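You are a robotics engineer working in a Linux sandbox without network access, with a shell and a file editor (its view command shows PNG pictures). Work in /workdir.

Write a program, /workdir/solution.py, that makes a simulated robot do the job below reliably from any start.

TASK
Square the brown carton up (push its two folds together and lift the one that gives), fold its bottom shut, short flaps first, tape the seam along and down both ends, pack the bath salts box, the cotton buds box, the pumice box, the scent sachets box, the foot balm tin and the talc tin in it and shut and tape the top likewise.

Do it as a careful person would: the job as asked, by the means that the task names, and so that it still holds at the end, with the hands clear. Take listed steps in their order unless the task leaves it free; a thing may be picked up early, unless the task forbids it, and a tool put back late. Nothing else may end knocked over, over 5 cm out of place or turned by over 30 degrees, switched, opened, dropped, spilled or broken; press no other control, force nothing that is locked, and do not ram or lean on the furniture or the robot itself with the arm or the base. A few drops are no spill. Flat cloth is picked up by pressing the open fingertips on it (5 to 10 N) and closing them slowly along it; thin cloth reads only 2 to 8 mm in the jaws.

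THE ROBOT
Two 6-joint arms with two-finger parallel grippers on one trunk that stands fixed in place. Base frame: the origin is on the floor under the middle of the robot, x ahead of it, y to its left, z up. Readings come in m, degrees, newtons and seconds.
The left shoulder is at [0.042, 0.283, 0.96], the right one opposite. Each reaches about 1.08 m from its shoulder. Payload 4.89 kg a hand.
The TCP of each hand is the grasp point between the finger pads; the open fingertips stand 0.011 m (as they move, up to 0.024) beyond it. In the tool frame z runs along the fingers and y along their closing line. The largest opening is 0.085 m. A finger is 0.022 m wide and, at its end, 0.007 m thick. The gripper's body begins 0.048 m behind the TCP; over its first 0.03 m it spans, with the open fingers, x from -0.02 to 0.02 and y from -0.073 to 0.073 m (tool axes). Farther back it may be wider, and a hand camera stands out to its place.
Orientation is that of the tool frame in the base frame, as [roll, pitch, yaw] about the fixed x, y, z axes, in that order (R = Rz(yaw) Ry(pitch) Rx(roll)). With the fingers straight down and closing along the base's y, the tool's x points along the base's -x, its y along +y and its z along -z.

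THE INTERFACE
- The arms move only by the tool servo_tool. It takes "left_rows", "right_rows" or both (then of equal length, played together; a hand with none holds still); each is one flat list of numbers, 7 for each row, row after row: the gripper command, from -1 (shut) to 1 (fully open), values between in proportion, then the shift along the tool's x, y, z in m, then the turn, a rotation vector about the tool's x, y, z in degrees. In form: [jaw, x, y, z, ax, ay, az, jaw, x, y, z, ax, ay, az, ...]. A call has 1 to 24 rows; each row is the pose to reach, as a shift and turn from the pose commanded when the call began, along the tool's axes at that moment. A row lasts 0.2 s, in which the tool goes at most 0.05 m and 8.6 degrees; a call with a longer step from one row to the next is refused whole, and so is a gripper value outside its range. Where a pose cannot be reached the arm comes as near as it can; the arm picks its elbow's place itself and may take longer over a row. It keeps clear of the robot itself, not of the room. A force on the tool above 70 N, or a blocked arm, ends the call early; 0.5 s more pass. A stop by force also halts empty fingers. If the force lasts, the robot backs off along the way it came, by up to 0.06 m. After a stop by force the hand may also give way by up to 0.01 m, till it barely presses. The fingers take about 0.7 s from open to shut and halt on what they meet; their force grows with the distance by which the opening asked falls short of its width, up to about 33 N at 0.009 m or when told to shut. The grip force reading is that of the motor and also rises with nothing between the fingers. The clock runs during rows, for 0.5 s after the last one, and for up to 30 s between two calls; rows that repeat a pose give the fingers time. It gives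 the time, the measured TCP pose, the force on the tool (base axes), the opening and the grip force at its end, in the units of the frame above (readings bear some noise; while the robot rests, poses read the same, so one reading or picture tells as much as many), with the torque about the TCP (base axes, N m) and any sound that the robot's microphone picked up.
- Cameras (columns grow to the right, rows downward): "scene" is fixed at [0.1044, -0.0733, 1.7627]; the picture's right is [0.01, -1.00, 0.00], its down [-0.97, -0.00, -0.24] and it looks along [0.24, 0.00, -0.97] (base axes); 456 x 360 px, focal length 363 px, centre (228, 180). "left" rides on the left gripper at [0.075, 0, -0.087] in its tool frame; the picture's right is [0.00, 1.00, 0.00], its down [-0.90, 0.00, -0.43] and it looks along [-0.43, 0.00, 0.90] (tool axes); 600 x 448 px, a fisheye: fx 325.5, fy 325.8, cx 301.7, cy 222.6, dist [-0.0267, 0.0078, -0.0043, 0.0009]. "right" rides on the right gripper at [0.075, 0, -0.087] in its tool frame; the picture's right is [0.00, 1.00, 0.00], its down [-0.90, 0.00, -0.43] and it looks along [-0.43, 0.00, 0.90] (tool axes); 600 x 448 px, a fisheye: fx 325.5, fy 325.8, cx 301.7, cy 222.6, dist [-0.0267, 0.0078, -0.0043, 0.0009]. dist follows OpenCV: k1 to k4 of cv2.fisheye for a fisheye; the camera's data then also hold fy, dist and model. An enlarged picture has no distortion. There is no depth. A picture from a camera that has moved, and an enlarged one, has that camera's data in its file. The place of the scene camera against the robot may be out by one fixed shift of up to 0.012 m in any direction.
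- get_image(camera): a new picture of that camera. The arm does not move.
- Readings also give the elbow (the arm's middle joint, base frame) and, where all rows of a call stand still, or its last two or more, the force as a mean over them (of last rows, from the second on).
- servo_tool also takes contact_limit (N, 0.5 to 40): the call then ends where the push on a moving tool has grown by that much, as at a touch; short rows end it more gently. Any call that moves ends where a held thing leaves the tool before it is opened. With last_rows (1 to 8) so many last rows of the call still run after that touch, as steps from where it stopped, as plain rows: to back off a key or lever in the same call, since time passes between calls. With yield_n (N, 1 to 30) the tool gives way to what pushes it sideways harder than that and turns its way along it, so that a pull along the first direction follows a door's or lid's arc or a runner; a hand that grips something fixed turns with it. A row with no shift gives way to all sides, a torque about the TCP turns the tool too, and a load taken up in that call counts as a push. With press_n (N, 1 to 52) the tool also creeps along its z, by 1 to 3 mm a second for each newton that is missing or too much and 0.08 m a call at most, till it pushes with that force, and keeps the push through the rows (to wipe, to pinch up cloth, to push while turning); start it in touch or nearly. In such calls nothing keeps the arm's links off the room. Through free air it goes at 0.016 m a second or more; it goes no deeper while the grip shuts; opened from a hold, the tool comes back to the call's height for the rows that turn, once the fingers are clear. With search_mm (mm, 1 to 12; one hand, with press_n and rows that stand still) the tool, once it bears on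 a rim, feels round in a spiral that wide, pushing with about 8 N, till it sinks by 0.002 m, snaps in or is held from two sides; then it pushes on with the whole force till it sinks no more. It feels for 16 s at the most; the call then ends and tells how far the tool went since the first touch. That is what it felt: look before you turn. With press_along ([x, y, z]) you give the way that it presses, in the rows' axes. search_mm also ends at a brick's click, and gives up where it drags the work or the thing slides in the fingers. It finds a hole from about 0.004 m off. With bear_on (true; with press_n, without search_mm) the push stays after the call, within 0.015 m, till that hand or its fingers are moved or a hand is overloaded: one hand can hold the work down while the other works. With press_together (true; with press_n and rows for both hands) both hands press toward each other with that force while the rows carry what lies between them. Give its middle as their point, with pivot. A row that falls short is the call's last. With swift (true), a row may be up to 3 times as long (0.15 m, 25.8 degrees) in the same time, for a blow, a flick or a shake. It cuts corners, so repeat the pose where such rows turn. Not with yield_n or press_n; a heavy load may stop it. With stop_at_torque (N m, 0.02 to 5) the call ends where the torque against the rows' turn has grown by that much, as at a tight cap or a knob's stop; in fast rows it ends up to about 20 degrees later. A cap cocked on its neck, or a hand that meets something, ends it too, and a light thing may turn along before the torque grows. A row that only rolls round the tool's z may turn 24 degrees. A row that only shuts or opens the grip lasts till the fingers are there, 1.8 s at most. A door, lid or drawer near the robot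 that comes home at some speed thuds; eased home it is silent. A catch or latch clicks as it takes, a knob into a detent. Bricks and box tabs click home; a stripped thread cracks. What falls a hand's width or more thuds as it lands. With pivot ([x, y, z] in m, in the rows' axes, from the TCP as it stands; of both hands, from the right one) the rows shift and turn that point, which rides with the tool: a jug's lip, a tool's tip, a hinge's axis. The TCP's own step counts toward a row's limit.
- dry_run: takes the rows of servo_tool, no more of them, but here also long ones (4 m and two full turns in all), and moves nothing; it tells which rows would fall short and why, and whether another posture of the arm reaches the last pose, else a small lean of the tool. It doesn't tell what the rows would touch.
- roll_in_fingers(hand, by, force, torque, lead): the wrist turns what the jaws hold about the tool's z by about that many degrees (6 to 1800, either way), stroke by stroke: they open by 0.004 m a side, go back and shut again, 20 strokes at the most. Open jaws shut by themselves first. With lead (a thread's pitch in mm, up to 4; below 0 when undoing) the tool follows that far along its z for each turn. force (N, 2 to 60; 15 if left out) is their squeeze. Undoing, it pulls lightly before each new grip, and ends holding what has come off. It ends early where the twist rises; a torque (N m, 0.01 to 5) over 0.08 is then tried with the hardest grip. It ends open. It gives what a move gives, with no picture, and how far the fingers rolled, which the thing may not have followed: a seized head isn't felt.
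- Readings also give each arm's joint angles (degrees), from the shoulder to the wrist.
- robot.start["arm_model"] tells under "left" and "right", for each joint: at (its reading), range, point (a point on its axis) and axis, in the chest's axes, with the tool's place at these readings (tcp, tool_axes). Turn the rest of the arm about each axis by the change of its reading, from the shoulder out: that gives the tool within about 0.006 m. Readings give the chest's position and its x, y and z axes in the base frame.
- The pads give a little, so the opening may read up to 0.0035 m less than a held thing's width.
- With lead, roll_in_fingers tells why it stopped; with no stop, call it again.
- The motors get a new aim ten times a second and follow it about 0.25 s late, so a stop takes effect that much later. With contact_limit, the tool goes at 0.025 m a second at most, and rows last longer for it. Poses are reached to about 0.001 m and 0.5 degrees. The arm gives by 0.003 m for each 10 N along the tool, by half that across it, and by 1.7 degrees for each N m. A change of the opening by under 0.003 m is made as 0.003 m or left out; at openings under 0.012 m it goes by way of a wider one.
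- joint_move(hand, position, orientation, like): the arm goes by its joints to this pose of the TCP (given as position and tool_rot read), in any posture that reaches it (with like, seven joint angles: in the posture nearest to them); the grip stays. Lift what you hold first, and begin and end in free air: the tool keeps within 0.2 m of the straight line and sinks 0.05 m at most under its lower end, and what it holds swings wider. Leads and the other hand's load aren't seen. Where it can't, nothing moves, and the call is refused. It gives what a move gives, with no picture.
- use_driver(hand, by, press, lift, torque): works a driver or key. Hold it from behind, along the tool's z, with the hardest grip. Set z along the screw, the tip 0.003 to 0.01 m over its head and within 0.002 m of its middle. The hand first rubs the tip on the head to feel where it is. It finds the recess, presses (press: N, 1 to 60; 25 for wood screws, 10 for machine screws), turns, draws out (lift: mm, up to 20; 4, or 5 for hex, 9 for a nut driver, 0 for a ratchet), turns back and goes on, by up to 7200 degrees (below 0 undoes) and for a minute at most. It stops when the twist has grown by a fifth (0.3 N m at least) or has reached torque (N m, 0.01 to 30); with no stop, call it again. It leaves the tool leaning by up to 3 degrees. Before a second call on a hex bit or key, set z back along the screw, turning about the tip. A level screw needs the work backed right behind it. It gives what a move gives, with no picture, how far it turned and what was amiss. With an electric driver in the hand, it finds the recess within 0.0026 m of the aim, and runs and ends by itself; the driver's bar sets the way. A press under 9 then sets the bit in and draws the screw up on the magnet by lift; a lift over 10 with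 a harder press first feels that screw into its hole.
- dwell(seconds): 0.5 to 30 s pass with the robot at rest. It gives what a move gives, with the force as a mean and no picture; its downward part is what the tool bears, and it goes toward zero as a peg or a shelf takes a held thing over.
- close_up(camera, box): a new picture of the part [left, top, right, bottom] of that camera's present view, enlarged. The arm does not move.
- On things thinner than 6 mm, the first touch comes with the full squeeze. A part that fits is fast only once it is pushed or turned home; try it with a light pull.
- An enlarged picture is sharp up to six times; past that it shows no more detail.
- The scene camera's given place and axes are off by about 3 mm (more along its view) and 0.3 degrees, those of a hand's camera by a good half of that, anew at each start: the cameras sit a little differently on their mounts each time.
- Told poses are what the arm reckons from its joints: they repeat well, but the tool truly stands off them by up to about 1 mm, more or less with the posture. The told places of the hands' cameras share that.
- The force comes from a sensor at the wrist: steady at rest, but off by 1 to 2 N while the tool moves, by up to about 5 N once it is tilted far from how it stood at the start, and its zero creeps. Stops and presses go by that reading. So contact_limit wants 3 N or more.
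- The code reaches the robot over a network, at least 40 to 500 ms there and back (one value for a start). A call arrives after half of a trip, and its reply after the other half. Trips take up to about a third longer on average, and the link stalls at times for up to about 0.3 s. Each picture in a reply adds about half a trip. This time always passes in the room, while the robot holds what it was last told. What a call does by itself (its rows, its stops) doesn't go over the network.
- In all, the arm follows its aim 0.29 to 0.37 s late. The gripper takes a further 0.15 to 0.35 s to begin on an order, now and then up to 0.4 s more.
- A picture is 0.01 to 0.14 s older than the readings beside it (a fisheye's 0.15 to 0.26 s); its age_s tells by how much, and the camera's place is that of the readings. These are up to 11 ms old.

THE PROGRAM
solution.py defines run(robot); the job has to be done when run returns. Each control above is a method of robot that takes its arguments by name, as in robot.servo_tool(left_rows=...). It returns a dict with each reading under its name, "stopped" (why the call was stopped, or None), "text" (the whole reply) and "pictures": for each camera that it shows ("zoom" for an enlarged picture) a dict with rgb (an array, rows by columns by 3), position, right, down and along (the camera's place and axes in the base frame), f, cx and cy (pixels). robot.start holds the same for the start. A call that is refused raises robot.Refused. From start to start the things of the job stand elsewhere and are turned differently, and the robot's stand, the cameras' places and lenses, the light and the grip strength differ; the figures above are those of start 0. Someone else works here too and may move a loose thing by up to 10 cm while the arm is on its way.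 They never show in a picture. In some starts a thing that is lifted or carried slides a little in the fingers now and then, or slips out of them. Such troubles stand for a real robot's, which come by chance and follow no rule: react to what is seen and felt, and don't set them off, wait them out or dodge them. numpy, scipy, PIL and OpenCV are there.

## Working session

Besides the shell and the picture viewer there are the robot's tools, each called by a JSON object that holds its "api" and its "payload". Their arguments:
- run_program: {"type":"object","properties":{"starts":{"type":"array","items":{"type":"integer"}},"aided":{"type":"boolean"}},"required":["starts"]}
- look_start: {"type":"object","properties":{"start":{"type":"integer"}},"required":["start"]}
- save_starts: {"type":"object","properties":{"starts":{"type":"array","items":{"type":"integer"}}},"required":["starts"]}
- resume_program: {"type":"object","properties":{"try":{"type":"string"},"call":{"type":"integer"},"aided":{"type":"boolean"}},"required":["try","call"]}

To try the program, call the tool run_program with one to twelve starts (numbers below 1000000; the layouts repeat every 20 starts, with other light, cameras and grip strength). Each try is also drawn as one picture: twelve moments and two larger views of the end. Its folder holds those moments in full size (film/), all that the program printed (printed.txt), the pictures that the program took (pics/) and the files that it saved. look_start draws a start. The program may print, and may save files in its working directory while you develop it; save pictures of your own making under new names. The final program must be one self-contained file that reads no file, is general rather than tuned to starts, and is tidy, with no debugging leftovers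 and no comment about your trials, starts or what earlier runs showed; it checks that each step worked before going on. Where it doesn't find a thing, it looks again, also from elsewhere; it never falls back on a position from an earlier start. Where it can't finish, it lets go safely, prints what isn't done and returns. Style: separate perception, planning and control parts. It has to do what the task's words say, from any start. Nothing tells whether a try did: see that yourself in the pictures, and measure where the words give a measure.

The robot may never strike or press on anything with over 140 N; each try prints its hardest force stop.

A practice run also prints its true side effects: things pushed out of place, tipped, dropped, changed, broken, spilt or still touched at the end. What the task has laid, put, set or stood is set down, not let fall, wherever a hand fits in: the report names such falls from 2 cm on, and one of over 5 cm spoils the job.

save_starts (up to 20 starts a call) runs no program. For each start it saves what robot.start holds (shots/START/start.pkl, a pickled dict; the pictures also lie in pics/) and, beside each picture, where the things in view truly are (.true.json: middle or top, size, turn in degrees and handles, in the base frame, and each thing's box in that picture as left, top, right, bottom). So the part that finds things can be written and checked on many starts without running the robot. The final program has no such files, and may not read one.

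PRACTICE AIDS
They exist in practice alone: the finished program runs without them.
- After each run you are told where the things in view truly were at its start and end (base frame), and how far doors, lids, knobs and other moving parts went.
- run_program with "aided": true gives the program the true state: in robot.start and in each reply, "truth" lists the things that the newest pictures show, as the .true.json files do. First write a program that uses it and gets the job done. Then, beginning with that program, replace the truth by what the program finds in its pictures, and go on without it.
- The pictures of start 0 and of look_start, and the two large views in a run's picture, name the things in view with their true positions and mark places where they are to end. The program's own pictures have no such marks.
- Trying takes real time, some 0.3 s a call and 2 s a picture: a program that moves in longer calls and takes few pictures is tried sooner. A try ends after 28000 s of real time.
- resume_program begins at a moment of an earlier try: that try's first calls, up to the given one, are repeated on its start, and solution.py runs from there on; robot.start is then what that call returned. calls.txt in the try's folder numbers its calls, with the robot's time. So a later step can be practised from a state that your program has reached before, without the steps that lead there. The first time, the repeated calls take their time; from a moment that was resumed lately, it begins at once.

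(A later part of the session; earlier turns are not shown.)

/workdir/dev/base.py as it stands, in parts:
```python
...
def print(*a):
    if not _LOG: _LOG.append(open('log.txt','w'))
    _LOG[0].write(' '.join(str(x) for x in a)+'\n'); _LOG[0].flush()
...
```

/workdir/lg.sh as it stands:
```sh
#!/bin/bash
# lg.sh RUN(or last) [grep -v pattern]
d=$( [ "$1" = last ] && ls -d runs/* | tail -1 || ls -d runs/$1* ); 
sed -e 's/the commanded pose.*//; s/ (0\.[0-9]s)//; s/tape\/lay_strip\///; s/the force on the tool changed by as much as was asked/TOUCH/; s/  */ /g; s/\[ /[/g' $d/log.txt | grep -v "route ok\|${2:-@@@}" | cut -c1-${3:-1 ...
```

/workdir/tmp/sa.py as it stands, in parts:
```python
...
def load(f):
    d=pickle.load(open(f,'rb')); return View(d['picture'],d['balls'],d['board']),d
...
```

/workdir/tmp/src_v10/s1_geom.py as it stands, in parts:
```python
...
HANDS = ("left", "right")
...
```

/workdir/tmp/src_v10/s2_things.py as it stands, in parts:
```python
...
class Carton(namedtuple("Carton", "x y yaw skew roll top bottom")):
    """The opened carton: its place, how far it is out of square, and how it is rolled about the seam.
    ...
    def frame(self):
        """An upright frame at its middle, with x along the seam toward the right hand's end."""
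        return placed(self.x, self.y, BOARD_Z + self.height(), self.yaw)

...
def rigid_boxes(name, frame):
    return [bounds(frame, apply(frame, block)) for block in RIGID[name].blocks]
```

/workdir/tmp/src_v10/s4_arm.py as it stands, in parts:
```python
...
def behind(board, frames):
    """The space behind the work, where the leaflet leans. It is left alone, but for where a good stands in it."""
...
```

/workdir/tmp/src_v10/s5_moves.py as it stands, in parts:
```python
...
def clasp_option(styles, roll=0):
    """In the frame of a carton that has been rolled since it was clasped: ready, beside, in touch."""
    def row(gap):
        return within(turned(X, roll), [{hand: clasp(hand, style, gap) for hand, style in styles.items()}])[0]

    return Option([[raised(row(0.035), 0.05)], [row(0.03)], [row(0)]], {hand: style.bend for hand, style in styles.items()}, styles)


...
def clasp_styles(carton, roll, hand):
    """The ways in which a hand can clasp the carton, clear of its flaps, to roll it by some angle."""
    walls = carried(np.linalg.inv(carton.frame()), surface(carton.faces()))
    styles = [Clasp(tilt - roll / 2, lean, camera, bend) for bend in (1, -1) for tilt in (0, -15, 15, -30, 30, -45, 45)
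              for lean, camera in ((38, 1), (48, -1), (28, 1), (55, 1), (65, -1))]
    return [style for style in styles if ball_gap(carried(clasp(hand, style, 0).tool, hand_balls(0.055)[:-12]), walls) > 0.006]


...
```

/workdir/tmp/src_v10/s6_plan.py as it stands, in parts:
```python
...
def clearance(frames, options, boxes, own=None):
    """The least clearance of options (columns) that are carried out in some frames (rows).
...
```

{"api": "run_program", "payload": {"starts": [54,63,67,87,62,65,68,69,70,71,72,73]}}

```text
start 54: the program ran to its end; ended at 1036 s after 408 calls; force stops 0; side effects: none; picture: runs/055_start54/film.png
truly, at the start (base frame, m): bath salts box middle [0.484, -0.237, 0.766], turned -135.0 degrees; brown carton inside top [0.679, 0.183, 0.826], turned -135.0 degrees; cotton buds box middle [0.586, -0.158, 0.764], turned 136.0 degrees; pumice box middle [0.38, -0.137, 0.762], turned -161.0 degrees; scent sachets box middle [0.498, -0.125, 0.763], turned -33.0 degrees; foot balm tin middle [0.299, -0.06, 0.763], turned -42.0 degrees; talc tin middle [0.41, 0.014, 0.767], turned 100.0 degrees; carton leaflet middle [0.775, -0.267, 0.873], turned -137.0 degrees; brown carton left bottom flap middle [0.675, 0.237, 0.756], turned to 0.0 degrees (shut 90.0, open 0.0); brown carton front bottom flap middle [0.648, 0.215, 0.75], turned to 0.0 degrees (shut 90.0, open 0.0); brown carton left wall middle [0.736, 0.177, 0.756], turned to 2.0 degrees (shut 90.0, open 0.0); brown carton back bottom flap middle [0.542, 0.109, 0.759], turned to 0.0 degrees (shut 90.0, open 0.0); packing board middle [0.672, 0.099, 0.744], turned -135.0 degrees; brown carton back wall middle [0.605, 0.046, 0.759], turned to 178.0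 degrees (shut 90.0, open 0.0); brown carton right bottom flap middle [0.52, 0.081, 0.752], turned to -0.0 degrees (shut 90.0, open 0.0); brown carton right top flap middle [0.64, -0.039, 0.752], turned to -0.0 degrees (shut 90.0, open 0.0)
truly, at the end (base frame, m): brown carton middle [0.737, 0.054, 0.8], turned -128.0 degrees
truly, parts that move: brown carton left bottom flap turns from 90 (shut) to 0 (open) degrees: 0 at the start, 0 to 137.6 on the way, 89.7 at the end; brown carton front bottom flap turns from 90 (shut) to 0 (open) degrees: 0 at the start, 0 to 90.3 on the way, 90 at the end; brown carton left wall turns from 90 (shut) to 0 (open) degrees: 2 at the start, 2 to 127.3 on the way, 88.5 at the end; brown carton back bottom flap turns from 90 (shut) to 0 (open) degrees: 0 at the start, 0 to 90.3 on the way, 90 at the end; brown carton back wall turns from 90 (shut) to 0 (open) degrees: 178 at the start, 52.7 to 178 on the way, 91.5 at the end; brown carton right bottom flap turns from 90 (shut) to 0 (open) degrees: -0 at the start, -0 to 140.3 on the way, 89.7 at the end; brown carton right top flap turns from 90 (shut) to 0 (open) degrees: -0 at the start, -0 to 106.8 on the way, 90 at the end; brown carton left top flap turns from 90 (shut) to 0 (open) degrees: 0 at the start, 0 to 107.8 on the way, 90 at the end

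start 63: the program ran to its end; ended at 1171 s after 494 calls; force stops 0; side effects: none; picture: runs/055_start63/film.png
truly, at the start (base frame, m): brown carton middle [0.434, 0.177, 0.75], turned 78.0 degrees; bath salts box middle [0.449, -0.197, 0.766], turned 78.0 degrees; brown carton inside top [0.478, 0.168, 0.826], turned 78.0 degrees; cotton buds box middle [0.56, -0.063, 0.764], turned -90.0 degrees; pumice box middle [0.364, -0.115, 0.762], turned 131.0 degrees; scent sachets box middle [0.447, -0.004, 0.763], turned 41.0 degrees; foot balm tin middle [0.356, -0.213, 0.763], turned 165.0 degrees; talc tin middle [0.34, -0.031, 0.767], turned -25.0 degrees; brown carton back bottom flap middle [0.552, 0.305, 0.759], turned to 0.0 degrees (shut 90.0, open 0.0); carton leaflet middle [0.751, -0.001, 0.873], turned -88.0 degrees; brown carton back wall middle [0.465, 0.324, 0.759], turned to 178.0 degrees (shut 90.0, open 0.0); brown carton front bottom flap middle [0.521, 0.158, 0.75], turned to 0.0 degrees (shut 90.0, open 0.0); red tape gun middle [0.457, 0.522, 0.777], turned -2.0 degrees; brown carton left bottom flap middle [0.51, 0.125, 0.756], turned to 0.0 degrees (shut 90.0, open 0.0); packing board middle [0.455, 0.195, 0.744], turned -90.0 degrees; brown carton back top flap middle [0.379, 0.342, 0.759], turned to 0.0 degrees (shut 90.0, open 0.0)
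truly, at the end (base frame, m): brown carton middle [0.419, 0.196, 0.8], turned 59.0 degrees
truly, parts that move: brown carton back bottom flap turns from 90 (shut) to 0 (open) degrees: 0 at the start, 0 to 90.3 on the way, 90 at the end; brown carton back wall turns from 90 (shut) to 0 (open) degrees: 178 at the start, 53.2 to 178 on the way, 92.2 at the end; brown carton front bottom flap turns from 90 (shut) to 0 (open) degrees: 0 at the start, 0 to 90.3 on the way, 90 at the end; brown carton left bottom flap turns from 90 (shut) to 0 (open) degrees: 0 at the start, 0 to 139.9 on the way, 89.7 at the end; brown carton back top flap turns from 90 (shut) to 0 (open) degrees: 0 at the start, -0.6 to 90.3 on the way, 90.3 at the end; brown carton right top flap turns from 90 (shut) to 0 (open) degrees: -0 at the start, -0 to 107.9 on the way, 89.9 at the end; brown carton left top flap turns from 90 (shut) to 0 (open) degrees: 0 at the start, 0 to 106.6 on the way, 89.9 at the end; brown carton left wall turns from 90 (shut) to 0 (open) degrees: 2 at the start, 2 to 126.8 on the way, 87.8 at the end

start 67: the program ran to its end; ended at 1099 s after 466 calls; force stops 0; side effects: none; picture: runs/055_start67/film.png
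truly, at the start (base frame, m): bath salts box middle [0.609, -0.262, 0.766], turned -36.0 degrees; brown carton inside top [0.821, 0.183, 0.826], turned -135.0 degrees; cotton buds box middle [0.721, -0.166, 0.764], turned -162.0 degrees; pumice box middle [0.555, -0.166, 0.762], turned -135.0 degrees; scent sachets box middle [0.62, -0.104, 0.763], turned 43.0 degrees; foot balm tin middle [0.452, -0.105, 0.763], turned -150.0 degrees; talc tin middle [0.514, -0.025, 0.767], turned -125.0 degrees; brown carton back bottom flap middle [0.683, 0.109, 0.759], turned to 0.0 degrees (shut 90.0, open 0.0); brown carton right bottom flap middle [0.661, 0.081, 0.752], turned to -0.0 degrees (shut 90.0, open 0.0); brown carton front bottom flap middle [0.789, 0.215, 0.75], turned to 0.0 degrees (shut 90.0, open 0.0); brown carton left bottom flap middle [0.817, 0.237, 0.756], turned to 0.0 degrees (shut 90.0, open 0.0); brown carton back wall middle [0.746, 0.046, 0.759], turned to 178.0 degrees (shut 90.0, open 0.0); brown carton right wall middle [0.721, 0.021, 0.752], turned to 2.0 degrees (shut 90.0, open 0.0); packing board middle [0.813, 0.099, 0.744], turned -135.0 degrees; brown carton left wall middle [0.877, 0.177, 0.756], turned to 2.0 degrees (shut 90.0, open 0.0); brown carton back top flap middle [0.809, -0.017, 0.759], turned to 0.0 degrees (shut 90.0, open 0.0)
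truly, at the end (base frame, m): brown carton middle [0.763, -0.018, 0.8], turned -135.0 degrees
truly, parts that move: brown carton back bottom flap turns from 90 (shut) to 0 (open) degrees: 0 at the start, 0 to 90.3 on the way, 90 at the end; brown carton right bottom flap turns from 90 (shut) to 0 (open) degrees: -0 at the start, -0 to 142.7 on the way, 89.7 at the end; brown carton front bottom flap turns from 90 (shut) to 0 (open) degrees: 0 at the start, 0 to 90.3 on the way, 90 at the end; brown carton left bottom flap turns from 90 (shut) to 0 (open) degrees: 0 at the start, 0 to 137.7 on the way, 89.7 at the end; brown carton back wall turns from 90 (shut) to 0 (open) degrees: 178 at the start, 53.2 to 178 on the way, 90.3 at the end; brown carton right wall turns from 90 (shut) to 0 (open) degrees: 2 at the start, 2 to 89.9 on the way, 89.7 at the end; brown carton left wall turns from 90 (shut) to 0 (open) degrees: 2 at the start, 2 to 126.8 on the way, 89.7 at the end; brown carton back top flap turns from 90 (shut) to 0 (open) degrees: 0 at the start, 0 to 90.3 on the way, 90.2 at the end

start 87: the program ran to its end; ended at 239 s after 76 calls; force stops 0; side effects: none; picture: runs/055_start87/film.png
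truly, at the start (base frame, m): bath salts box middle [0.609, -0.262, 0.766], turned -36.0 degrees; brown carton inside top [0.821, 0.183, 0.826], turned -135.0 degrees; cotton buds box middle [0.721, -0.166, 0.764], turned -162.0 degrees; pumice box middle [0.555, -0.166, 0.762], turned -135.0 degrees; scent sachets box middle [0.62, -0.104, 0.763], turned 43.0 degrees; foot balm tin middle [0.452, -0.105, 0.763], turned -150.0 degrees; talc tin middle [0.514, -0.025, 0.767], turned -125.0 degrees; brown carton front bottom flap middle [0.789, 0.215, 0.75], turned to 0.0 degrees (shut 90.0, open 0.0); brown carton left bottom flap middle [0.817, 0.237, 0.756], turned to 0.0 degrees (shut 90.0, open 0.0); brown carton back bottom flap middle [0.683, 0.109, 0.759], turned to 0.0 degrees (shut 90.0, open 0.0); brown carton right bottom flap middle [0.661, 0.081, 0.752], turned to -0.0 degrees (shut 90.0, open 0.0); brown carton left wall middle [0.877, 0.177, 0.756], turned to 2.0 degrees (shut 90.0, open 0.0); brown carton back wall middle [0.746, 0.046, 0.759], turned to 178.0 degrees (shut 90.0, open 0.0); packing board middle [0.813, 0.099, 0.744], turned -135.0 degrees; brown carton right wall middle [0.721, 0.021, 0.752], turned to 2.0 degrees (shut 90.0, open 0.0); brown carton left top flap middle [0.937, 0.117, 0.756], turned to 0.0 degrees (shut 90.0, open 0.0)
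truly, at the end (base frame, m): bath salts box middle [0.609, -0.262, 0.766], turned -36.0 degrees; brown carton inside top [0.797, 0.204, 0.826], turned -135.0 degrees; cotton buds box middle [0.721, -0.166, 0.764], turned -162.0 degrees; pumice box middle [0.555, -0.166, 0.762], turned -135.0 degrees; scent sachets box middle [0.62, -0.104, 0.763], turned 43.0 degrees; foot balm tin middle [0.452, -0.105, 0.763], turned -150.0 degrees; talc tin middle [0.514, -0.025, 0.767], turned -125.0 degrees
truly, parts that move: brown carton front bottom flap turns from 90 (shut) to 0 (open) degrees: 0 at the start, 0 to 0 on the way, 0 at the end; brown carton left bottom flap turns from 90 (shut) to 0 (open) degrees: 0 at the start, 0 to 0 on the way, 0 at the end; brown carton back bottom flap turns from 90 (shut) to 0 (open) degrees: 0 at the start, 0 to 0 on the way, 0 at the end; brown carton right bottom flap turns from 90 (shut) to 0 (open) degrees: -0 at the start, -0 to -0 on the way, 0 at the end; brown carton left wall turns from 90 (shut) to 0 (open) degrees: 2 at the start, 2 to 126.8 on the way, 61.3 at the end; brown carton back wall turns from 90 (shut) to 0 (open) degrees: 178 at the start, 53.2 to 178 on the way, 118.7 at the end; brown carton right wall turns from 90 (shut) to 0 (open) degrees: 2 at the start, 2 to 61.3 on the way, 61.3 at the end; brown carton left top flap turns from 90 (shut) to 0 (open) degrees: 0 at the start, 0 to 0 on the way, 0 at the end
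Stopped: there is no room to turn the carton, or it does not stay turned. Not done: turn its bottom up; fold the bottom's short flaps; fold the bottom's long flaps; tape the bottom; put the tape gun back; turn the carton upright; pack the goods; fold the top's short flaps; fold the top's long flaps; tape the top.
Not packed: bath salts box, cotton buds box, pumice box, scent sachets box, foot balm tin, talc tin.

start 62: the program ran to its end; ended at 1042 s after 441 calls; force stops 0; side effects: none; picture: runs/055_start62/film.png
truly, at the start (base frame, m): bath salts box middle [0.484, -0.267, 0.766], turned -39.0 degrees; brown carton inside top [0.679, 0.183, 0.826], turned -135.0 degrees; cotton buds box middle [0.564, -0.158, 0.764], turned -135.0 degrees; pumice box middle [0.414, -0.166, 0.762], turned -135.0 degrees; scent sachets box middle [0.49, -0.09, 0.763], turned -135.0 degrees; foot balm tin middle [0.328, -0.047, 0.763], turned 80.0 degrees; talc tin middle [0.381, 0.025, 0.767], turned 13.0 degrees; carton leaflet middle [0.769, -0.246, 0.873], turned -142.0 degrees; brown carton left bottom flap middle [0.675, 0.237, 0.756], turned to 0.0 degrees (shut 90.0, open 0.0); brown carton front bottom flap middle [0.648, 0.215, 0.75], turned to 0.0 degrees (shut 90.0, open 0.0); brown carton right top flap middle [0.64, -0.039, 0.752], turned to -0.0 degrees (shut 90.0, open 0.0); brown carton back bottom flap middle [0.542, 0.109, 0.759], turned to 0.0 degrees (shut 90.0, open 0.0); brown carton back top flap middle [0.667, -0.017, 0.759], turned to 0.0 degrees (shut 90.0, open 0.0); brown carton left wall middle [0.736, 0.177, 0.756], turned to 2.0 degrees (shut 90.0, open 0.0); brown carton right bottom flap middle [0.52, 0.081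, 0.752], turned to -0.0 degrees (shut 90.0, open 0.0); packing board middle [0.672, 0.099, 0.744], turned -135.0 degrees
truly, at the end (base frame, m): brown carton middle [0.734, 0.05, 0.8], turned -129.0 degrees
truly, parts that move: brown carton left bottom flap turns from 90 (shut) to 0 (open) degrees: 0 at the start, 0 to 139.8 on the way, 89.7 at the end; brown carton front bottom flap turns from 90 (shut) to 0 (open) degrees: 0 at the start, 0 to 90.3 on the way, 90 at the end; brown carton right top flap turns from 90 (shut) to 0 (open) degrees: -0 at the start, -0 to 107.9 on the way, 89.9 at the end; brown carton back bottom flap turns from 90 (shut) to 0 (open) degrees: 0 at the start, 0 to 90.3 on the way, 90 at the end; brown carton back top flap turns from 90 (shut) to 0 (open) degrees: 0 at the start, 0 to 90.3 on the way, 90.2 at the end; brown carton left wall turns from 90 (shut) to 0 (open) degrees: 2 at the start, 2 to 126.9 on the way, 87.5 at the end; brown carton right bottom flap turns from 90 (shut) to 0 (open) degrees: -0 at the start, -0 to 138.7 on the way, 89.7 at the end; brown carton left top flap turns from 90 (shut) to 0 (open) degrees: 0 at the start, 0 to 107.3 on the way, 89.9 at the end

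start 65: the program ran to its end; ended at 997 s after 414 calls; force stops 0; side effects: none; picture: runs/055_start65/film.png
truly, at the start (base frame, m): bath salts box middle [0.525, -0.189, 0.766], turned -170.0 degrees; brown carton inside top [0.4, 0.255, 0.826], turned -90.0 degrees; cotton buds box middle [0.557, -0.069, 0.764], turned -90.0 degrees; pumice box middle [0.43, -0.219, 0.762], turned 6.0 degrees; scent sachets box middle [0.437, -0.064, 0.763], turned 82.0 degrees; foot balm tin middle [0.399, -0.153, 0.763], turned 80.0 degrees; talc tin middle [0.367, -0.079, 0.767], turned -113.0 degrees; brown carton left top flap middle [0.53, 0.289, 0.756], turned to 0.0 degrees (shut 90.0, open 0.0); brown carton left wall middle [0.445, 0.29, 0.756], turned to 2.0 degrees (shut 90.0, open 0.0); brown carton front top flap middle [0.533, 0.254, 0.75], turned to 0.0 degrees (shut 90.0, open 0.0); red tape gun middle [0.458, 0.516, 0.777], turned -2.0 degrees; brown carton left bottom flap middle [0.36, 0.29, 0.756], turned to 0.0 degrees (shut 90.0, open 0.0); packing board middle [0.454, 0.189, 0.744], turned -90.0 degrees; brown carton front bottom flap middle [0.356, 0.255, 0.75], turned to 0.0 degrees (shut 90.0, open 0.0); carton leaflet middle [0.771, 0.047, 0.873], turned -97.0 degrees; brown carton back top flap middle [0.532, 0.104, 0.759], turned to 0.0 degrees (shut 90.0, open 0.0)
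truly, at the end (base frame, m): brown carton middle [0.559, 0.217, 0.8], turned -103.0 degrees
truly, parts that move: brown carton left top flap turns from 90 (shut) to 0 (open) degrees: 0 at the start, 0 to 108.1 on the way, 89.9 at the end; brown carton left wall turns from 90 (shut) to 0 (open) degrees: 2 at the start, 2 to 127 on the way, 87.5 at the end; brown carton front top flap turns from 90 (shut) to 0 (open) degrees: 0 at the start, -0.5 to 90.3 on the way, 90.3 at the end; brown carton left bottom flap turns from 90 (shut) to 0 (open) degrees: 0 at the start, 0 to 140 on the way, 89.7 at the end; brown carton front bottom flap turns from 90 (shut) to 0 (open) degrees: 0 at the start, 0 to 90.3 on the way, 90 at the end; brown carton back top flap turns from 90 (shut) to 0 (open) degrees: 0 at the start, -0.9 to 90.3 on the way, 90.2 at the end; brown carton right wall turns from 90 (shut) to 0 (open) degrees: 2 at the start, 2 to 127 on the way, 87.5 at the end; brown carton right top flap turns from 90 (shut) to 0 (open) degrees: -0 at the start, -0 to 107.1 on the way, 89.9 at the end

start 68: the program ran to its end; ended at 1086 s after 457 calls; force stops 0; side effects: none; picture: runs/055_start68/film.png
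truly, at the start (base frame, m): brown carton middle [0.445, 0.26, 0.75], turned -90.0 degrees; bath salts box middle [0.56, -0.175, 0.766], turned -90.0 degrees; brown carton inside top [0.4, 0.26, 0.826], turned -90.0 degrees; cotton buds box middle [0.586, -0.091, 0.764], turned -16.0 degrees; pumice box middle [0.441, -0.165, 0.762], turned -19.0 degrees; scent sachets box middle [0.443, -0.041, 0.763], turned 87.0 degrees; foot balm tin middle [0.336, -0.14, 0.763], turned -166.0 degrees; talc tin middle [0.319, -0.063, 0.767], turned 115.0 degrees; carton leaflet middle [0.745, 0.04, 0.873], turned -92.0 degrees; red tape gun middle [0.457, 0.522, 0.777], turned -2.0 degrees; brown carton back top flap middle [0.534, 0.11, 0.759], turned to 0.0 degrees (shut 90.0, open 0.0); brown carton left top flap middle [0.53, 0.295, 0.756], turned to 0.0 degrees (shut 90.0, open 0.0); brown carton back wall middle [0.445, 0.11, 0.759], turned to 178.0 degrees (shut 90.0, open 0.0); brown carton front top flap middle [0.534, 0.26, 0.75], turned to 0.0 degrees (shut 90.0, open 0.0); brown carton right bottom flap middle [0.36, 0.075, 0.752], turned to -0.0 degrees (shut 90.0, open 0.0); brown carton left wall middle [0.445, 0.295, 0.756], turned to 2.0 degrees (shut 90.0, open 0.0)
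truly, at the end (base frame, m): brown carton middle [0.56, 0.227, 0.8], turned -102.0 degrees
truly, parts that move: brown carton back top flap turns from 90 (shut) to 0 (open) degrees: 0 at the start, -2.1 to 90.3 on the way, 90.2 at the end; brown carton left top flap turns from 90 (shut) to 0 (open) degrees: 0 at the start, 0 to 109.6 on the way, 89.9 at the end; brown carton back wall turns from 90 (shut) to 0 (open) degrees: 178 at the start, 53.1 to 178 on the way, 92.3 at the end; brown carton front top flap turns from 90 (shut) to 0 (open) degrees: 0 at the start, -0.4 to 90.3 on the way, 90.2 at the end; brown carton right bottom flap turns from 90 (shut) to 0 (open) degrees: -0 at the start, -0 to 136.3 on the way, 89.7 at the end; brown carton left wall turns from 90 (shut) to 0 (open) degrees: 2 at the start, 2 to 126.9 on the way, 87.7 at the end; brown carton left bottom flap turns from 90 (shut) to 0 (open) degrees: 0 at the start, 0 to 143.7 on the way, 89.7 at the end; brown carton front bottom flap turns from 90 (shut) to 0 (open) degrees: 0 at the start, -0.3 to 90.3 on the way, 90 at the end

start 69: the program ran to its end; ended at 1226 s after 444 calls; force stops 0; side effects: none; picture: runs/055_start69/film.png
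truly, at the start (base frame, m): bath salts box middle [0.593, -0.14, 0.766], turned -94.0 degrees; brown carton inside top [0.4, 0.31, 0.826], turned -90.0 degrees; cotton buds box middle [0.553, 0.015, 0.764], turned 14.0 degrees; pumice box middle [0.503, -0.125, 0.762], turned 130.0 degrees; scent sachets box middle [0.457, 0.002, 0.763], turned -81.0 degrees; foot balm tin middle [0.368, -0.151, 0.763], turned 144.0 degrees; talc tin middle [0.296, -0.069, 0.767], turned -173.0 degrees; brown carton left top flap middle [0.53, 0.345, 0.756], turned to 0.0 degrees (shut 90.0, open 0.0); brown carton left wall middle [0.445, 0.345, 0.756], turned to 2.0 degrees (shut 90.0, open 0.0); red tape gun middle [0.457, 0.572, 0.777], turned -2.0 degrees; brown carton front top flap middle [0.534, 0.31, 0.75], turned to 0.0 degrees (shut 90.0, open 0.0); brown carton left bottom flap middle [0.36, 0.345, 0.756], turned to 0.0 degrees (shut 90.0, open 0.0); packing board middle [0.455, 0.245, 0.744], turned -90.0 degrees; brown carton front bottom flap middle [0.356, 0.31, 0.75], turned to 0.0 degrees (shut 90.0, open 0.0); brown carton back top flap middle [0.534, 0.16, 0.759], turned to 0.0 degrees (shut 90.0, open 0.0); brown carton back wall middle [0.445, 0.16, 0.759], turned to 178.0 degrees (shut 90.0, open 0.0)
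truly, at the end (base frame, m): brown carton middle [0.523, 0.089, 0.8], turned -120.0 degrees
truly, parts that move: brown carton left top flap turns from 90 (shut) to 0 (open) degrees: 0 at the start, 0 to 108.4 on the way, 89.9 at the end; brown carton left wall turns from 90 (shut) to 0 (open) degrees: 2 at the start, 2 to 127 on the way, 89.5 at the end; brown carton front top flap turns from 90 (shut) to 0 (open) degrees: 0 at the start, -1 to 90.3 on the way, 90.2 at the end; brown carton left bottom flap turns from 90 (shut) to 0 (open) degrees: 0 at the start, 0 to 140.5 on the way, 89.7 at the end; brown carton front bottom flap turns from 90 (shut) to 0 (open) degrees: 0 at the start, 0 to 90.3 on the way, 90 at the end; brown carton back top flap turns from 90 (shut) to 0 (open) degrees: 0 at the start, 0 to 90.3 on the way, 90.2 at the end; brown carton back wall turns from 90 (shut) to 0 (open) degrees: 178 at the start, 53 to 178 on the way, 90.5 at the end; brown carton right top flap turns from 90 (shut) to 0 (open) degrees: -0 at the start, -0 to 107.6 on the way, 89.9 at the end

start 70: the program ran to its end; ended at 1081 s after 459 calls; force stops 0; side effects: none; picture: runs/055_start70/film.png
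truly, at the start (base frame, m): bath salts box middle [0.473, -0.216, 0.766], turned -43.0 degrees; brown carton inside top [0.674, 0.177, 0.826], turned -135.0 degrees; cotton buds box middle [0.556, -0.163, 0.764], turned -135.0 degrees; pumice box middle [0.406, -0.171, 0.762], turned -135.0 degrees; scent sachets box middle [0.489, -0.104, 0.763], turned -135.0 degrees; foot balm tin middle [0.348, -0.113, 0.763], turned -65.0 degrees; talc tin middle [0.367, -0.025, 0.767], turned -127.0 degrees; carton leaflet middle [0.794, -0.25, 0.873], turned -132.0 degrees; brown carton back bottom flap middle [0.536, 0.103, 0.759], turned to 0.0 degrees (shut 90.0, open 0.0); brown carton front bottom flap middle [0.643, 0.209, 0.75], turned to 0.0 degrees (shut 90.0, open 0.0); brown carton right bottom flap middle [0.514, 0.076, 0.752], turned to -0.0 degrees (shut 90.0, open 0.0); brown carton left bottom flap middle [0.67, 0.231, 0.756], turned to 0.0 degrees (shut 90.0, open 0.0); brown carton right top flap middle [0.633, -0.045, 0.752], turned to -0.0 degrees (shut 90.0, open 0.0); brown carton back wall middle [0.598, 0.04, 0.759], turned to 178.0 degrees (shut 90.0, open 0.0); brown carton back top flap middle [0.661, -0.023, 0.759], turned to 0.0 degrees (shut 90.0, open 0.0); packing board middle [0.666, 0.093, 0.744], turned -135.0 degrees
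truly, at the end (base frame, m): brown carton middle [0.733, 0.011, 0.8], turned -147.0 degrees
truly, parts that move: brown carton back bottom flap turns from 90 (shut) to 0 (open) degrees: 0 at the start, 0 to 90.3 on the way, 90 at the end; brown carton front bottom flap turns from 90 (shut) to 0 (open) degrees: 0 at the start, 0 to 90.3 on the way, 90 at the end; brown carton right bottom flap turns from 90 (shut) to 0 (open) degrees: -0 at the start, -0 to 142.3 on the way, 89.7 at the end; brown carton left bottom flap turns from 90 (shut) to 0 (open) degrees: 0 at the start, 0 to 138.3 on the way, 89.7 at the end; brown carton right top flap turns from 90 (shut) to 0 (open) degrees: -0 at the start, -0 to 108 on the way, 89.9 at the end; brown carton back wall turns from 90 (shut) to 0 (open) degrees: 178 at the start, 52.9 to 178 on the way, 92.4 at the end; brown carton back top flap turns from 90 (shut) to 0 (open) degrees: 0 at the start, 0 to 90.3 on the way, 90.2 at the end; brown carton left wall turns from 90 (shut) to 0 (open) degrees: 2 at the start, 2 to 127.1 on the way, 87.6 at the end

start 71: the program ran to its end; ended at 1082 s after 429 calls; force stops 0; side effects: none; picture: runs/055_start71/film.png
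truly, at the start (base frame, m): brown carton middle [0.493, 0.252, 0.75], turned -90.0 degrees; bath salts box middle [0.611, -0.182, 0.766], turned -90.0 degrees; brown carton inside top [0.448, 0.252, 0.826], turned -90.0 degrees; cotton buds box middle [0.642, -0.088, 0.764], turned -172.0 degrees; pumice box middle [0.544, -0.204, 0.762], turned 79.0 degrees; scent sachets box middle [0.51, -0.075, 0.763], turned -90.0 degrees; foot balm tin middle [0.439, -0.196, 0.763], turned -57.0 degrees; talc tin middle [0.415, -0.046, 0.767], turned 51.0 degrees; red tape gun middle [0.503, 0.514, 0.777], turned -2.0 degrees; brown carton left top flap middle [0.578, 0.288, 0.756], turned to 0.0 degrees (shut 90.0, open 0.0); brown carton left wall middle [0.493, 0.287, 0.756], turned to 2.0 degrees (shut 90.0, open 0.0); brown carton front top flap middle [0.582, 0.253, 0.75], turned to 0.0 degrees (shut 90.0, open 0.0); brown carton left bottom flap middle [0.408, 0.287, 0.756], turned to 0.0 degrees (shut 90.0, open 0.0); brown carton right wall middle [0.494, 0.067, 0.752], turned to 2.0 degrees (shut 90.0, open 0.0); brown carton right top flap middle [0.579, 0.068, 0.752], turned to -0.0 degrees (shut 90.0, open 0.0); packing board middle [0.503, 0.187, 0.744], turned -90.0 degrees
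truly, at the end (base frame, m): brown carton middle [0.569, 0.2, 0.8], turned -113.0 degrees
truly, parts that move: brown carton left top flap turns from 90 (shut) to 0 (open) degrees: 0 at the start, 0 to 109.4 on the way, 89.9 at the end; brown carton left wall turns from 90 (shut) to 0 (open) degrees: 2 at the start, 2 to 126.8 on the way, 87.8 at the end; brown carton front top flap turns from 90 (shut) to 0 (open) degrees: 0 at the start, -0.1 to 90.3 on the way, 90.3 at the end; brown carton left bottom flap turns from 90 (shut) to 0 (open) degrees: 0 at the start, 0 to 138.7 on the way, 89.7 at the end; brown carton right wall turns from 90 (shut) to 0 (open) degrees: 2 at the start, 2 to 126.8 on the way, 87.8 at the end; brown carton right top flap turns from 90 (shut) to 0 (open) degrees: -0 at the start, -0 to 107.4 on the way, 89.9 at the end; brown carton back top flap turns from 90 (shut) to 0 (open) degrees: 0 at the start, -1.1 to 90.3 on the way, 90.2 at the end; brown carton back bottom flap turns from 90 (shut) to 0 (open) degrees: 0 at the start, 0 to 90.3 on the way, 90 at the end

start 72: the program ran to its end; ended at 1101 s after 439 calls; force stops 0; side effects: none; picture: runs/055_start72/film.png
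truly, at the start (base frame, m): brown carton middle [0.395, 0.26, 0.75], turned -90.0 degrees; bath salts box middle [0.492, -0.158, 0.766], turned 6.0 degrees; brown carton inside top [0.35, 0.26, 0.826], turned -90.0 degrees; cotton buds box middle [0.542, -0.045, 0.764], turned 117.0 degrees; pumice box middle [0.41, -0.175, 0.762], turned -90.0 degrees; scent sachets box middle [0.431, -0.065, 0.763], turned -176.0 degrees; foot balm tin middle [0.26, -0.204, 0.763], turned -101.0 degrees; talc tin middle [0.266, -0.063, 0.767], turned 35.0 degrees; brown carton left top flap middle [0.48, 0.295, 0.756], turned to 0.0 degrees (shut 90.0, open 0.0); brown carton front top flap middle [0.484, 0.26, 0.75], turned to 0.0 degrees (shut 90.0, open 0.0); red tape gun middle [0.406, 0.522, 0.777], turned -2.0 degrees; brown carton left wall middle [0.395, 0.295, 0.756], turned to 2.0 degrees (shut 90.0, open 0.0); packing board middle [0.405, 0.195, 0.744], turned -90.0 degrees; brown carton left bottom flap middle [0.31, 0.295, 0.756], turned to 0.0 degrees (shut 90.0, open 0.0); carton leaflet middle [0.736, 0.058, 0.873], turned -88.0 degrees; brown carton back top flap middle [0.484, 0.11, 0.759], turned to 0.0 degrees (shut 90.0, open 0.0)
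truly, at the end (base frame, m): brown carton middle [0.504, 0.076, 0.8], turned -119.0 degrees
truly, parts that move: brown carton left top flap turns from 90 (shut) to 0 (open) degrees: 0 at the start, 0 to 108.4 on the way, 90 at the end; brown carton front top flap turns from 90 (shut) to 0 (open) degrees: 0 at the start, 0 to 90.3 on the way, 90.3 at the end; brown carton left wall turns from 90 (shut) to 0 (open) degrees: 2 at the start, 2 to 127.7 on the way, 90.2 at the end; brown carton left bottom flap turns from 90 (shut) to 0 (open) degrees: 0 at the start, 0 to 136.5 on the way, 89.7 at the end; brown carton back top flap turns from 90 (shut) to 0 (open) degrees: 0 at the start, -1.3 to 90.3 on the way, 90.2 at the end; brown carton right top flap turns from 90 (shut) to 0 (open) degrees: -0 at the start, -0 to 107.4 on the way, 90 at the end; brown carton front bottom flap turns from 90 (shut) to 0 (open) degrees: 0 at the start, -0.2 to 90.3 on the way, 90 at the end; brown carton right wall turns from 90 (shut) to 0 (open) degrees: 2 at the start, 2 to 127.7 on the way, 90.2 at the end

start 73: the program ran to its end; ended at 1287 s after 540 calls; force stops 0; side effects: none; picture: runs/055_start73/film.png
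truly, at the start (base frame, m): brown carton middle [0.38, 0.204, 0.75], turned -90.0 degrees; bath salts box middle [0.477, -0.196, 0.766], turned 2.0 degrees; brown carton inside top [0.335, 0.203, 0.826], turned -90.0 degrees; cotton buds box middle [0.446, -0.107, 0.764], turned -89.0 degrees; pumice box middle [0.374, -0.2, 0.762], turned -170.0 degrees; scent sachets box middle [0.316, -0.116, 0.763], turned -53.0 degrees; foot balm tin middle [0.352, -0.272, 0.763], turned 174.0 degrees; talc tin middle [0.233, -0.154, 0.767], turned -117.0 degrees; brown carton left top flap middle [0.464, 0.239, 0.756], turned to 0.0 degrees (shut 90.0, open 0.0); carton leaflet middle [0.727, 0.012, 0.873], turned -85.0 degrees; brown carton front top flap middle [0.468, 0.204, 0.75], turned to 0.0 degrees (shut 90.0, open 0.0); red tape gun middle [0.39, 0.465, 0.777], turned -2.0 degrees; brown carton left wall middle [0.379, 0.239, 0.756], turned to 2.0 degrees (shut 90.0, open 0.0); brown carton right top flap middle [0.465, 0.019, 0.752], turned to -0.0 degrees (shut 90.0, open 0.0); brown carton back top flap middle [0.469, 0.054, 0.759], turned to 0.0 degrees (shut 90.0, open 0.0); packing board middle [0.39, 0.139, 0.744], turned -90.0 degrees
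truly, at the end (base frame, m): brown carton middle [0.484, 0.102, 0.8], turned -120.0 degrees
truly, parts that move: brown carton left top flap turns from 90 (shut) to 0 (open) degrees: 0 at the start, 0 to 108.5 on the way, 89.9 at the end; brown carton front top flap turns from 90 (shut) to 0 (open) degrees: 0 at the start, -0.4 to 90.3 on the way, 90.2 at the end; brown carton left wall turns from 90 (shut) to 0 (open) degrees: 2 at the start, 2 to 127.6 on the way, 89.7 at the end; brown carton right top flap turns from 90 (shut) to 0 (open) degrees: -0 at the start, -0 to 107.9 on the way, 89.9 at the end; brown carton back top flap turns from 90 (shut) to 0 (open) degrees: 0 at the start, -0.2 to 90.3 on the way, 90.2 at the end; brown carton left bottom flap turns from 90 (shut) to 0 (open) degrees: 0 at the start, 0 to 136.7 on the way, 89.7 at the end; brown carton right wall turns from 90 (shut) to 0 (open) degrees: 2 at the start, 2 to 127.6 on the way, 89.7 at the end; brown carton right bottom flap turns from 90 (shut) to 0 (open) degrees: -0 at the start, -0 to 143.7 on the way, 89.7 at the end
```

```bash
cd /workdir; grep -H "SETBACK" runs/055_*/log.txt | cut -c10-200; ./lg.sh 055_start87 | sed -n '/^2[5-9] /,$p' | cut -c1-170 | head -50;  ./lg.sh 055_start67 | grep "plan_carry\|find_carton" | head -12
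```

```text
start62/log.txt:238 584 SETBACK <run_path>.Setback: something is in the way at the pumice box ['pack_one', 'take_good']
start63/log.txt:149 384 SETBACK <run_path>.Setback: stopped in row 16 (left hand): the held thing left the tool; the commanded pose is now the measured one ['tape', 'empty_hands', '<lambda>',
start63/log.txt:166 420 SETBACK <run_path>.Setback: stopped in row 2 (left hand): the arm was blocked; the commanded pose is now the measured one ['set_right', 'take_gun', 'play', 'play']
start68/log.txt:246 603 SETBACK <run_path>.Setback: something is in the way at the cotton buds box ['pack_one', 'take_good']
start70/log.txt:24 52 SETBACK <run_path>.Setback: the flat carton has moved ['square']
start73/log.txt:165 424 SETBACK <run_path>.Setback: stopped in row 20 (left hand): the held thing left the tool; the commanded pose is now the measured one ['tape', 'empty_hands', '<lambda>',
start87/log.txt:46 144 SETBACK <run_path>.Setback: there is no room to turn the carton, or it does not stay turned ['<lambda>', 'turn']
start87/log.txt:56 172 SETBACK <run_path>.Setback: there is no room to turn the carton, or it does not stay turned ['<lambda>', 'turn']
start87/log.txt:65 198 SETBACK <run_path>.Setback: there is no room to turn the carton, or it does not stay turned ['<lambda>', 'turn']
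start87/log.txt:75 225 SETBACK <run_path>.Setback: there is no room to turn the carton, or it does not stay turned ['<lambda>', 'turn']
26 78 square/drag l z786 e0.3 F[0.6 0.2 0.5] T[-0.1 1.2 -0.2] o51.3 g0
27 80 MSG stopped in row 5 (left hand): TOUCH; 
27 80 square/drag l z783 e0.0 F[0. -0.2 1.7] T[0.8 1.1 -0.1] o51.3 g0
28 83 square/drag bear z782 F[-0.9 -0.1 7.9] T[0.5 0.6 0.1]
29 85 square/drag l z782 e1.1 F[2.3 -1.6 5. ] T[-1. 0. -0.5] o51.6 g2
30 88 square/drag/back_off l z819 e3.6 F[0.5 0. 0.4] T[0.2 0.7 -0.4] o56.3 g0
34 99 near sup 0.87 flat carton [778.6 118.1] 44.9
34 99 search sup 0.87 merit 4.07 up 1.00 flat carton [778.5 118. ] 44.9
37 115 square l z770 e0.5 F[0.3 0.1 0.6] T[0. 0.4 -0.1] o51.3 g0 r z770 e0.4 F[-0.6 -0.3 -0.3] T[0.5 -0.9 0.1] o51.3 g0
38 115 near sup 0.97 flat carton [777.2 120.1] 44.8
39 118 square/bend_up l z771 e3.9 F[6.7 7.5 -0.6] T[1.3 -0.6 -1.3] o51.6 g0 r z770 e2.6 F[-6.7 -8.2 -0.6] T[0.3 0.7 -1. ] o51.3 g0
42 136 square/bend_up l z780 e0.6 F[0.3 0.4 0.5] T[-0.2 0.5 0.1] o51.3 g0 r z908 e1.1 F[-0.4 -0.5 -0.4] T[0.9 -0.6 0.2] o51.3 g0
43 140 square/bend_up l z930 e0.1 F[0.4 0.2 0. ] T[-0.1 0.9 -0.3] o51.3 g0 r z968 e1.0 F[0.3 -0.5 -1.6] T[0.7 0.4 -0.1] o51.3 g0
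46 144 find_carton sup 0.88 merit 2.88 [803.2 146.5] yaw 225.0 skew 28.8 roll -90 [0 0] [0 0] moved [-8.5 -4.7] | 
46 144 find_carton sup 0.43 merit 0.50 [783.2 122.1] yaw 225.4 skew 62.4 roll -90 [0 0] [0 0] moved [4.7 4. ] | 
46 144 === STEP 2
46 144 plan_carry None
46 144 plan_carry None
46 144 plan_carry None
46 144 plan_carry None
46 144 plan_carry None
46 144 plan_carry None
46 144 plan_carry None
46 144 plan_carry None
46 144 plan_carry None
46 144 plan_carry None
46 144 SETBACK <run_path>.Setback: there is no room to turn the carton, or it does not stay turned ['<lambda>', 'turn']
49 155 find_carton sup 0.81 merit 2.50 [803.5 146.4] yaw 225.1 skew 28.9 roll -90 [0 0] [0 0] moved [0.3 -0.1] | 
56 172 near sup 0.80 tape gun [1044.2 326.7] -47.4
56 172 near sup 0.96 bath salts box [610.5 -264.1] 143.7
56 172 near sup 0.96 cotton buds box [720.3 -168.8] 17.2
56 172 near sup 0.98 pumice box [555.5 -168.6] 44.8
56 172 near sup 0.98 scent sachets box [621.3 -107.4] 43.1
56 172 near sup 0.94 foot balm tin [455. -107.9] 1.3
56 172 near sup 0.95 talc tin [516.4 -27.9] -1.9
56 172 plan_carry None
56 172 plan_carry None
56 172 plan_carry None
56 172 plan_carry None
56 172 plan_carry None
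56 172 plan_carry None
56 172 plan_carry None
56 172 plan_carry None
56 172 plan_carry None
56 172 plan_carry None
56 172 SETBACK <run_path>.Setback: there is no room to turn the carton, or it does not stay turned ['<lambda>', 'turn']
59 185 find_carton sup 0.87 merit 2.94 [800. 145.8] yaw 225.1 skew 28.0 roll -90 [0 0] [0 0] moved [-3.5 -0.5] | 
65 198 near sup 0.82 tape gun [1042.9 325.8] -47.4
65 198 near sup 0.87 bath salts box [609.1 -264.5] 144.2
65 198 near sup 0.95 cotton buds box [719.8 -169.8] 17.6
38 102 find_carton sup 0.89 merit 2.96 [810.3 145.8] yaw 225.1 skew 22.7 roll -90 [0 0] [0 0] moved [-1.6 -4.8] | 
38 102 find_carton sup 0.43 merit 0.50 [784.3 115.8] yaw 225.4 skew 64.8 roll -90 [0 0] [0 0] moved [5.4 -1.7] | 
42 111 plan_carry 25 [706.8 35.5] -105 roll -180 [[60, 28, 1, 1], [90, 38, 1, -1]] (1.1s)
49 130 find_carton sup 0.91 merit 2.58 [811. 147.] yaw 224.7 skew 23.4 roll -90 [0 0] [0 0] moved [0.7 1.1] | 
49 130 find_carton sup 0.93 merit 2.59 [810.9 146.9] yaw 224.8 skew 23.4 roll -90 [0 0] [0 0] moved [0.6 1.1] | 
60 151 find_carton sup 0.85 merit 4.27 [712.3 36.6] yaw -104.7 skew 0.6 roll -180 [0 0] [0 0] moved [5.5 1.1] | 
60 151 find_carton sup 0.14 merit -1.28 [824.9 123.3] yaw 224.2 skew 8.0 roll -90 [0 0] [0 0] moved [14.6 -22.5] | 
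68 171 find_carton sup 0.88 merit 3.93 [711.3 34.2] yaw -104.6 skew 1.4 roll -180 [0 0] [0 0] moved [-1.1 -2.3] | 
68 171 find_carton sup 0.89 merit 3.98 [711.2 34.2] yaw -104.6 skew 1.4 roll -180 [0 0] [0 0] moved [-1.1 -2.3] | 
74 187 find_carton sup 0.76 merit 2.69 [712.3 37.1] yaw -102.8 skew 0.0 roll -180 [0 0] [80 0] moved [-0.1 0.5] | 
74 187 find_carton sup 0.63 merit 1.99 [712.8 38.5] yaw -103.0 skew 1.3 roll -180 [0 0] [0 0] moved [0.5 2. ] | 
78 191 find_carton sup 0.73 merit 3.23 [715.6 38.6] yaw -103.2 skew 0.0 roll -180 [0 0] [80 0] moved [3.3 1.6] | 
```

```bash
cd /workdir && for f in runs/05[045]_*/log.txt; do grep -m1 "find_carton" $f | awk '{for(i=1;i<=NF;i++) if($i=="skew") printf "%s ", $(i+1)}'; done; echo; cat > tmp/t87.py <<'E'
import pickle,sys,glob,numpy as np
exec(''.join(open(f).read() for f in sorted(glob.glob('src/s[1-8]_*.py'))))
np.set_printoptions(precision=3,suppress=True,linewidth=200)
board,frames,c,_,g,packed,_=pickle.load(open('runs/055_start87/state2.pkl','rb'))
carton=Carton(*c); print(carton, np.linalg.inv(board)@carton.frame())
boxes=behind(board,g[3].values())+[b for n,f in frames.items() for b in rigid_boxes(n,f)]
for skew in (carton.skew,22):
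  for roll in (-90,0):
    st=carton._replace(skew=skew)
    for hand in HANDS:
        options = [clasp_option({hand: style}) for style in clasp_styles(st, roll, hand)]
        r=clearance([st.frame()], options, boxes)[0]
        print(skew,roll,hand,len(options),[(tuple(o.style[hand]),round(x,4)) for o,x in sorted(zip(options,r),key=lambda p:-p[1])[:5]])
E
python3 tmp/t87.py; cat tmp/why.py | head -40
```

```text
23.1 23.1 21.6 23.2 25.1 20.5 22.0 21.6 23.5 23.0 23.5 23.2 20.8 23.6 22.8 22.1 24.8 24.0 24.3 24.1 27.4 22.1 23.3 21.4 23.5 27.5 21.8 22.7 19.7 20.8 22.5 21.8 23.2 23.9 28.8 
Carton(x=np.float64(0.8032114040897053), y=np.float64(0.14645253708049885), yaw=np.float64(225.00683549049356), skew=np.float64(28.766230034306837), roll=-90, top=(0, 0), bottom=(0, 0)) [[-0.001  1.     0.    -0.04 ]
 [-1.    -0.001  0.     0.027]
 [ 0.     0.     1.     0.069]
 [ 0.     0.     0.     1.   ]]
28.766230034306837 -90 left 64 [((30.0, 28, 1, 1), np.float64(0.025)), ((45.0, 28, 1, 1), np.float64(0.0221)), ((30.0, 38, 1, 1), np.float64(0.0156)), ((60.0, 28, 1, 1), np.float64(0.0116)), ((15.0, 28, 1, 1), np.float64(0.0099))]
28.766230034306837 -90 right 38 [((15.0, 38, 1, 1), np.float64(0.025)), ((15.0, 48, -1, 1), np.float64(0.025)), ((45.0, 48, -1, -1), np.float64(0.025)), ((45.0, 65, -1, -1), np.float64(0.025)), ((30.0, 65, -1, -1), np.float64(0.025))]
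28.766230034306837 0 left 70 [((30.0, 28, 1, 1), np.float64(0.025)), ((45.0, 28, 1, 1), np.float64(0.0221)), ((30.0, 38, 1, 1), np.float64(0.0156)), ((15.0, 28, 1, 1), np.float64(0.0099)), ((45.0, 38, 1, 1), np.float64(-0.0043))]
28.766230034306837 0 right 42 [((-15.0, 38, 1, 1), np.float64(0.025)), ((15.0, 38, 1, 1), np.float64(0.025)), ((15.0, 48, -1, 1), np.float64(0.025)), ((0.0, 48, -1, -1), np.float64(0.025)), ((0.0, 65, -1, -1), np.float64(0.025))]
22 -90 left 66 [((30.0, 28, 1, 1), np.float64(0.025)), ((45.0, 28, 1, 1), np.float64(0.0221)), ((30.0, 38, 1, 1), np.float64(0.0156)), ((60.0, 28, 1, 1), np.float64(0.0116)), ((15.0, 28, 1, 1), np.float64(0.0085))]
22 -90 right 48 [((30.0, 48, -1, 1), np.float64(0.025)), ((15.0, 38, 1, 1), np.float64(0.025)), ((15.0, 48, -1, 1), np.float64(0.025)), ((15.0, 28, 1, 1), np.float64(0.025)), ((0.0, 38, 1, 1), np.float64(0.025))]
22 0 left 70 [((30.0, 28, 1, 1), np.float64(0.025)), ((45.0, 28, 1, 1), np.float64(0.0221)), ((30.0, 38, 1, 1), np.float64(0.0156)), ((15.0, 28, 1, 1), np.float64(0.0085)), ((45.0, 38, 1, 1), np.float64(-0.0043))]
22 0 right 52 [((0.0, 38, 1, 1), np.float64(0.025)), ((-15.0, 38, 1, 1), np.float64(0.025)), ((-15.0, 28, 1, 1), np.float64(0.025)), ((15.0, 38, 1, 1), np.float64(0.025)), ((15.0, 48, -1, 1), np.float64(0.025))]
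exec(open('tmp/fake.py').read().split("if __name__")[0])
def why(frame,option,boxes,own=None):
    K=samples(option); res=[]; n=len(next(iter(K.values()))); prev={}
    for r in range(n):
        A={}
        for h in K:
            q=inverse(h,frame@K[h][r].tool,option.bends[h]); a=A[h]=Arm(h,q[None],K[h][r].opening,option.load if h=='left' else None); t=h[0]
            if not np.isfinite(q).all(): res.append((-0.18,r,t+':reach')); continue
            s=np.minimum(q-JOINT_LOW,JOINT_HIGH-q); res.append((s.min()*0.002,r,t+':j%d=%.0f'%(s.argmin()+1,q[s.argmin()]))); res.append((0.002*(abs(q[4])-LEAST_SWING),r,t+':swing'))
            if h in prev: res.append((0.002*(140-np.abs(q-prev[h]).max()),r,t+':leap'))
            prev[h]=q
            res+=[(ball_gap(a.end,a.links[:,:35])[0]+LINK_MARGIN,r,t+':hand-arm'),(ball_gap(a.links[:,35:],a.links[:,:13])[0],r,t+':wrist-arm'),(box_gap(a.balls[:,17:],TRUNK)[0],r,t+':trunk'),(level_room(a.body)[0],r,t+':level')]
            for i,b in enumerate(boxes): res.append((box_gap(a.balls[:,17:],[b])[0],r,t+':box%d'%i))
            if own: res.append((box_gap(a.links[:,17:],[Box(frame@own.frame,own.half)])[0],r,t+':own'))
        if len(A)>1: res.append((A['left'].gap(A['right'])[0],r,'mutual'))
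    res.sort(); out={}
    for v,r,t in res:
        if v<0.02 and t[:4] not in out and len(out)<3: out[t[:4]]='%s@%d %.0f'%(t,r,v*1e3)
    return ', '.join(out.values()) or 'ok'
def boxes_of(B,fr,*wo): return behind(B,fr.values())+[b for n,f in fr.items() if n not in wo for b in rigid_boxes(n,f)]
```

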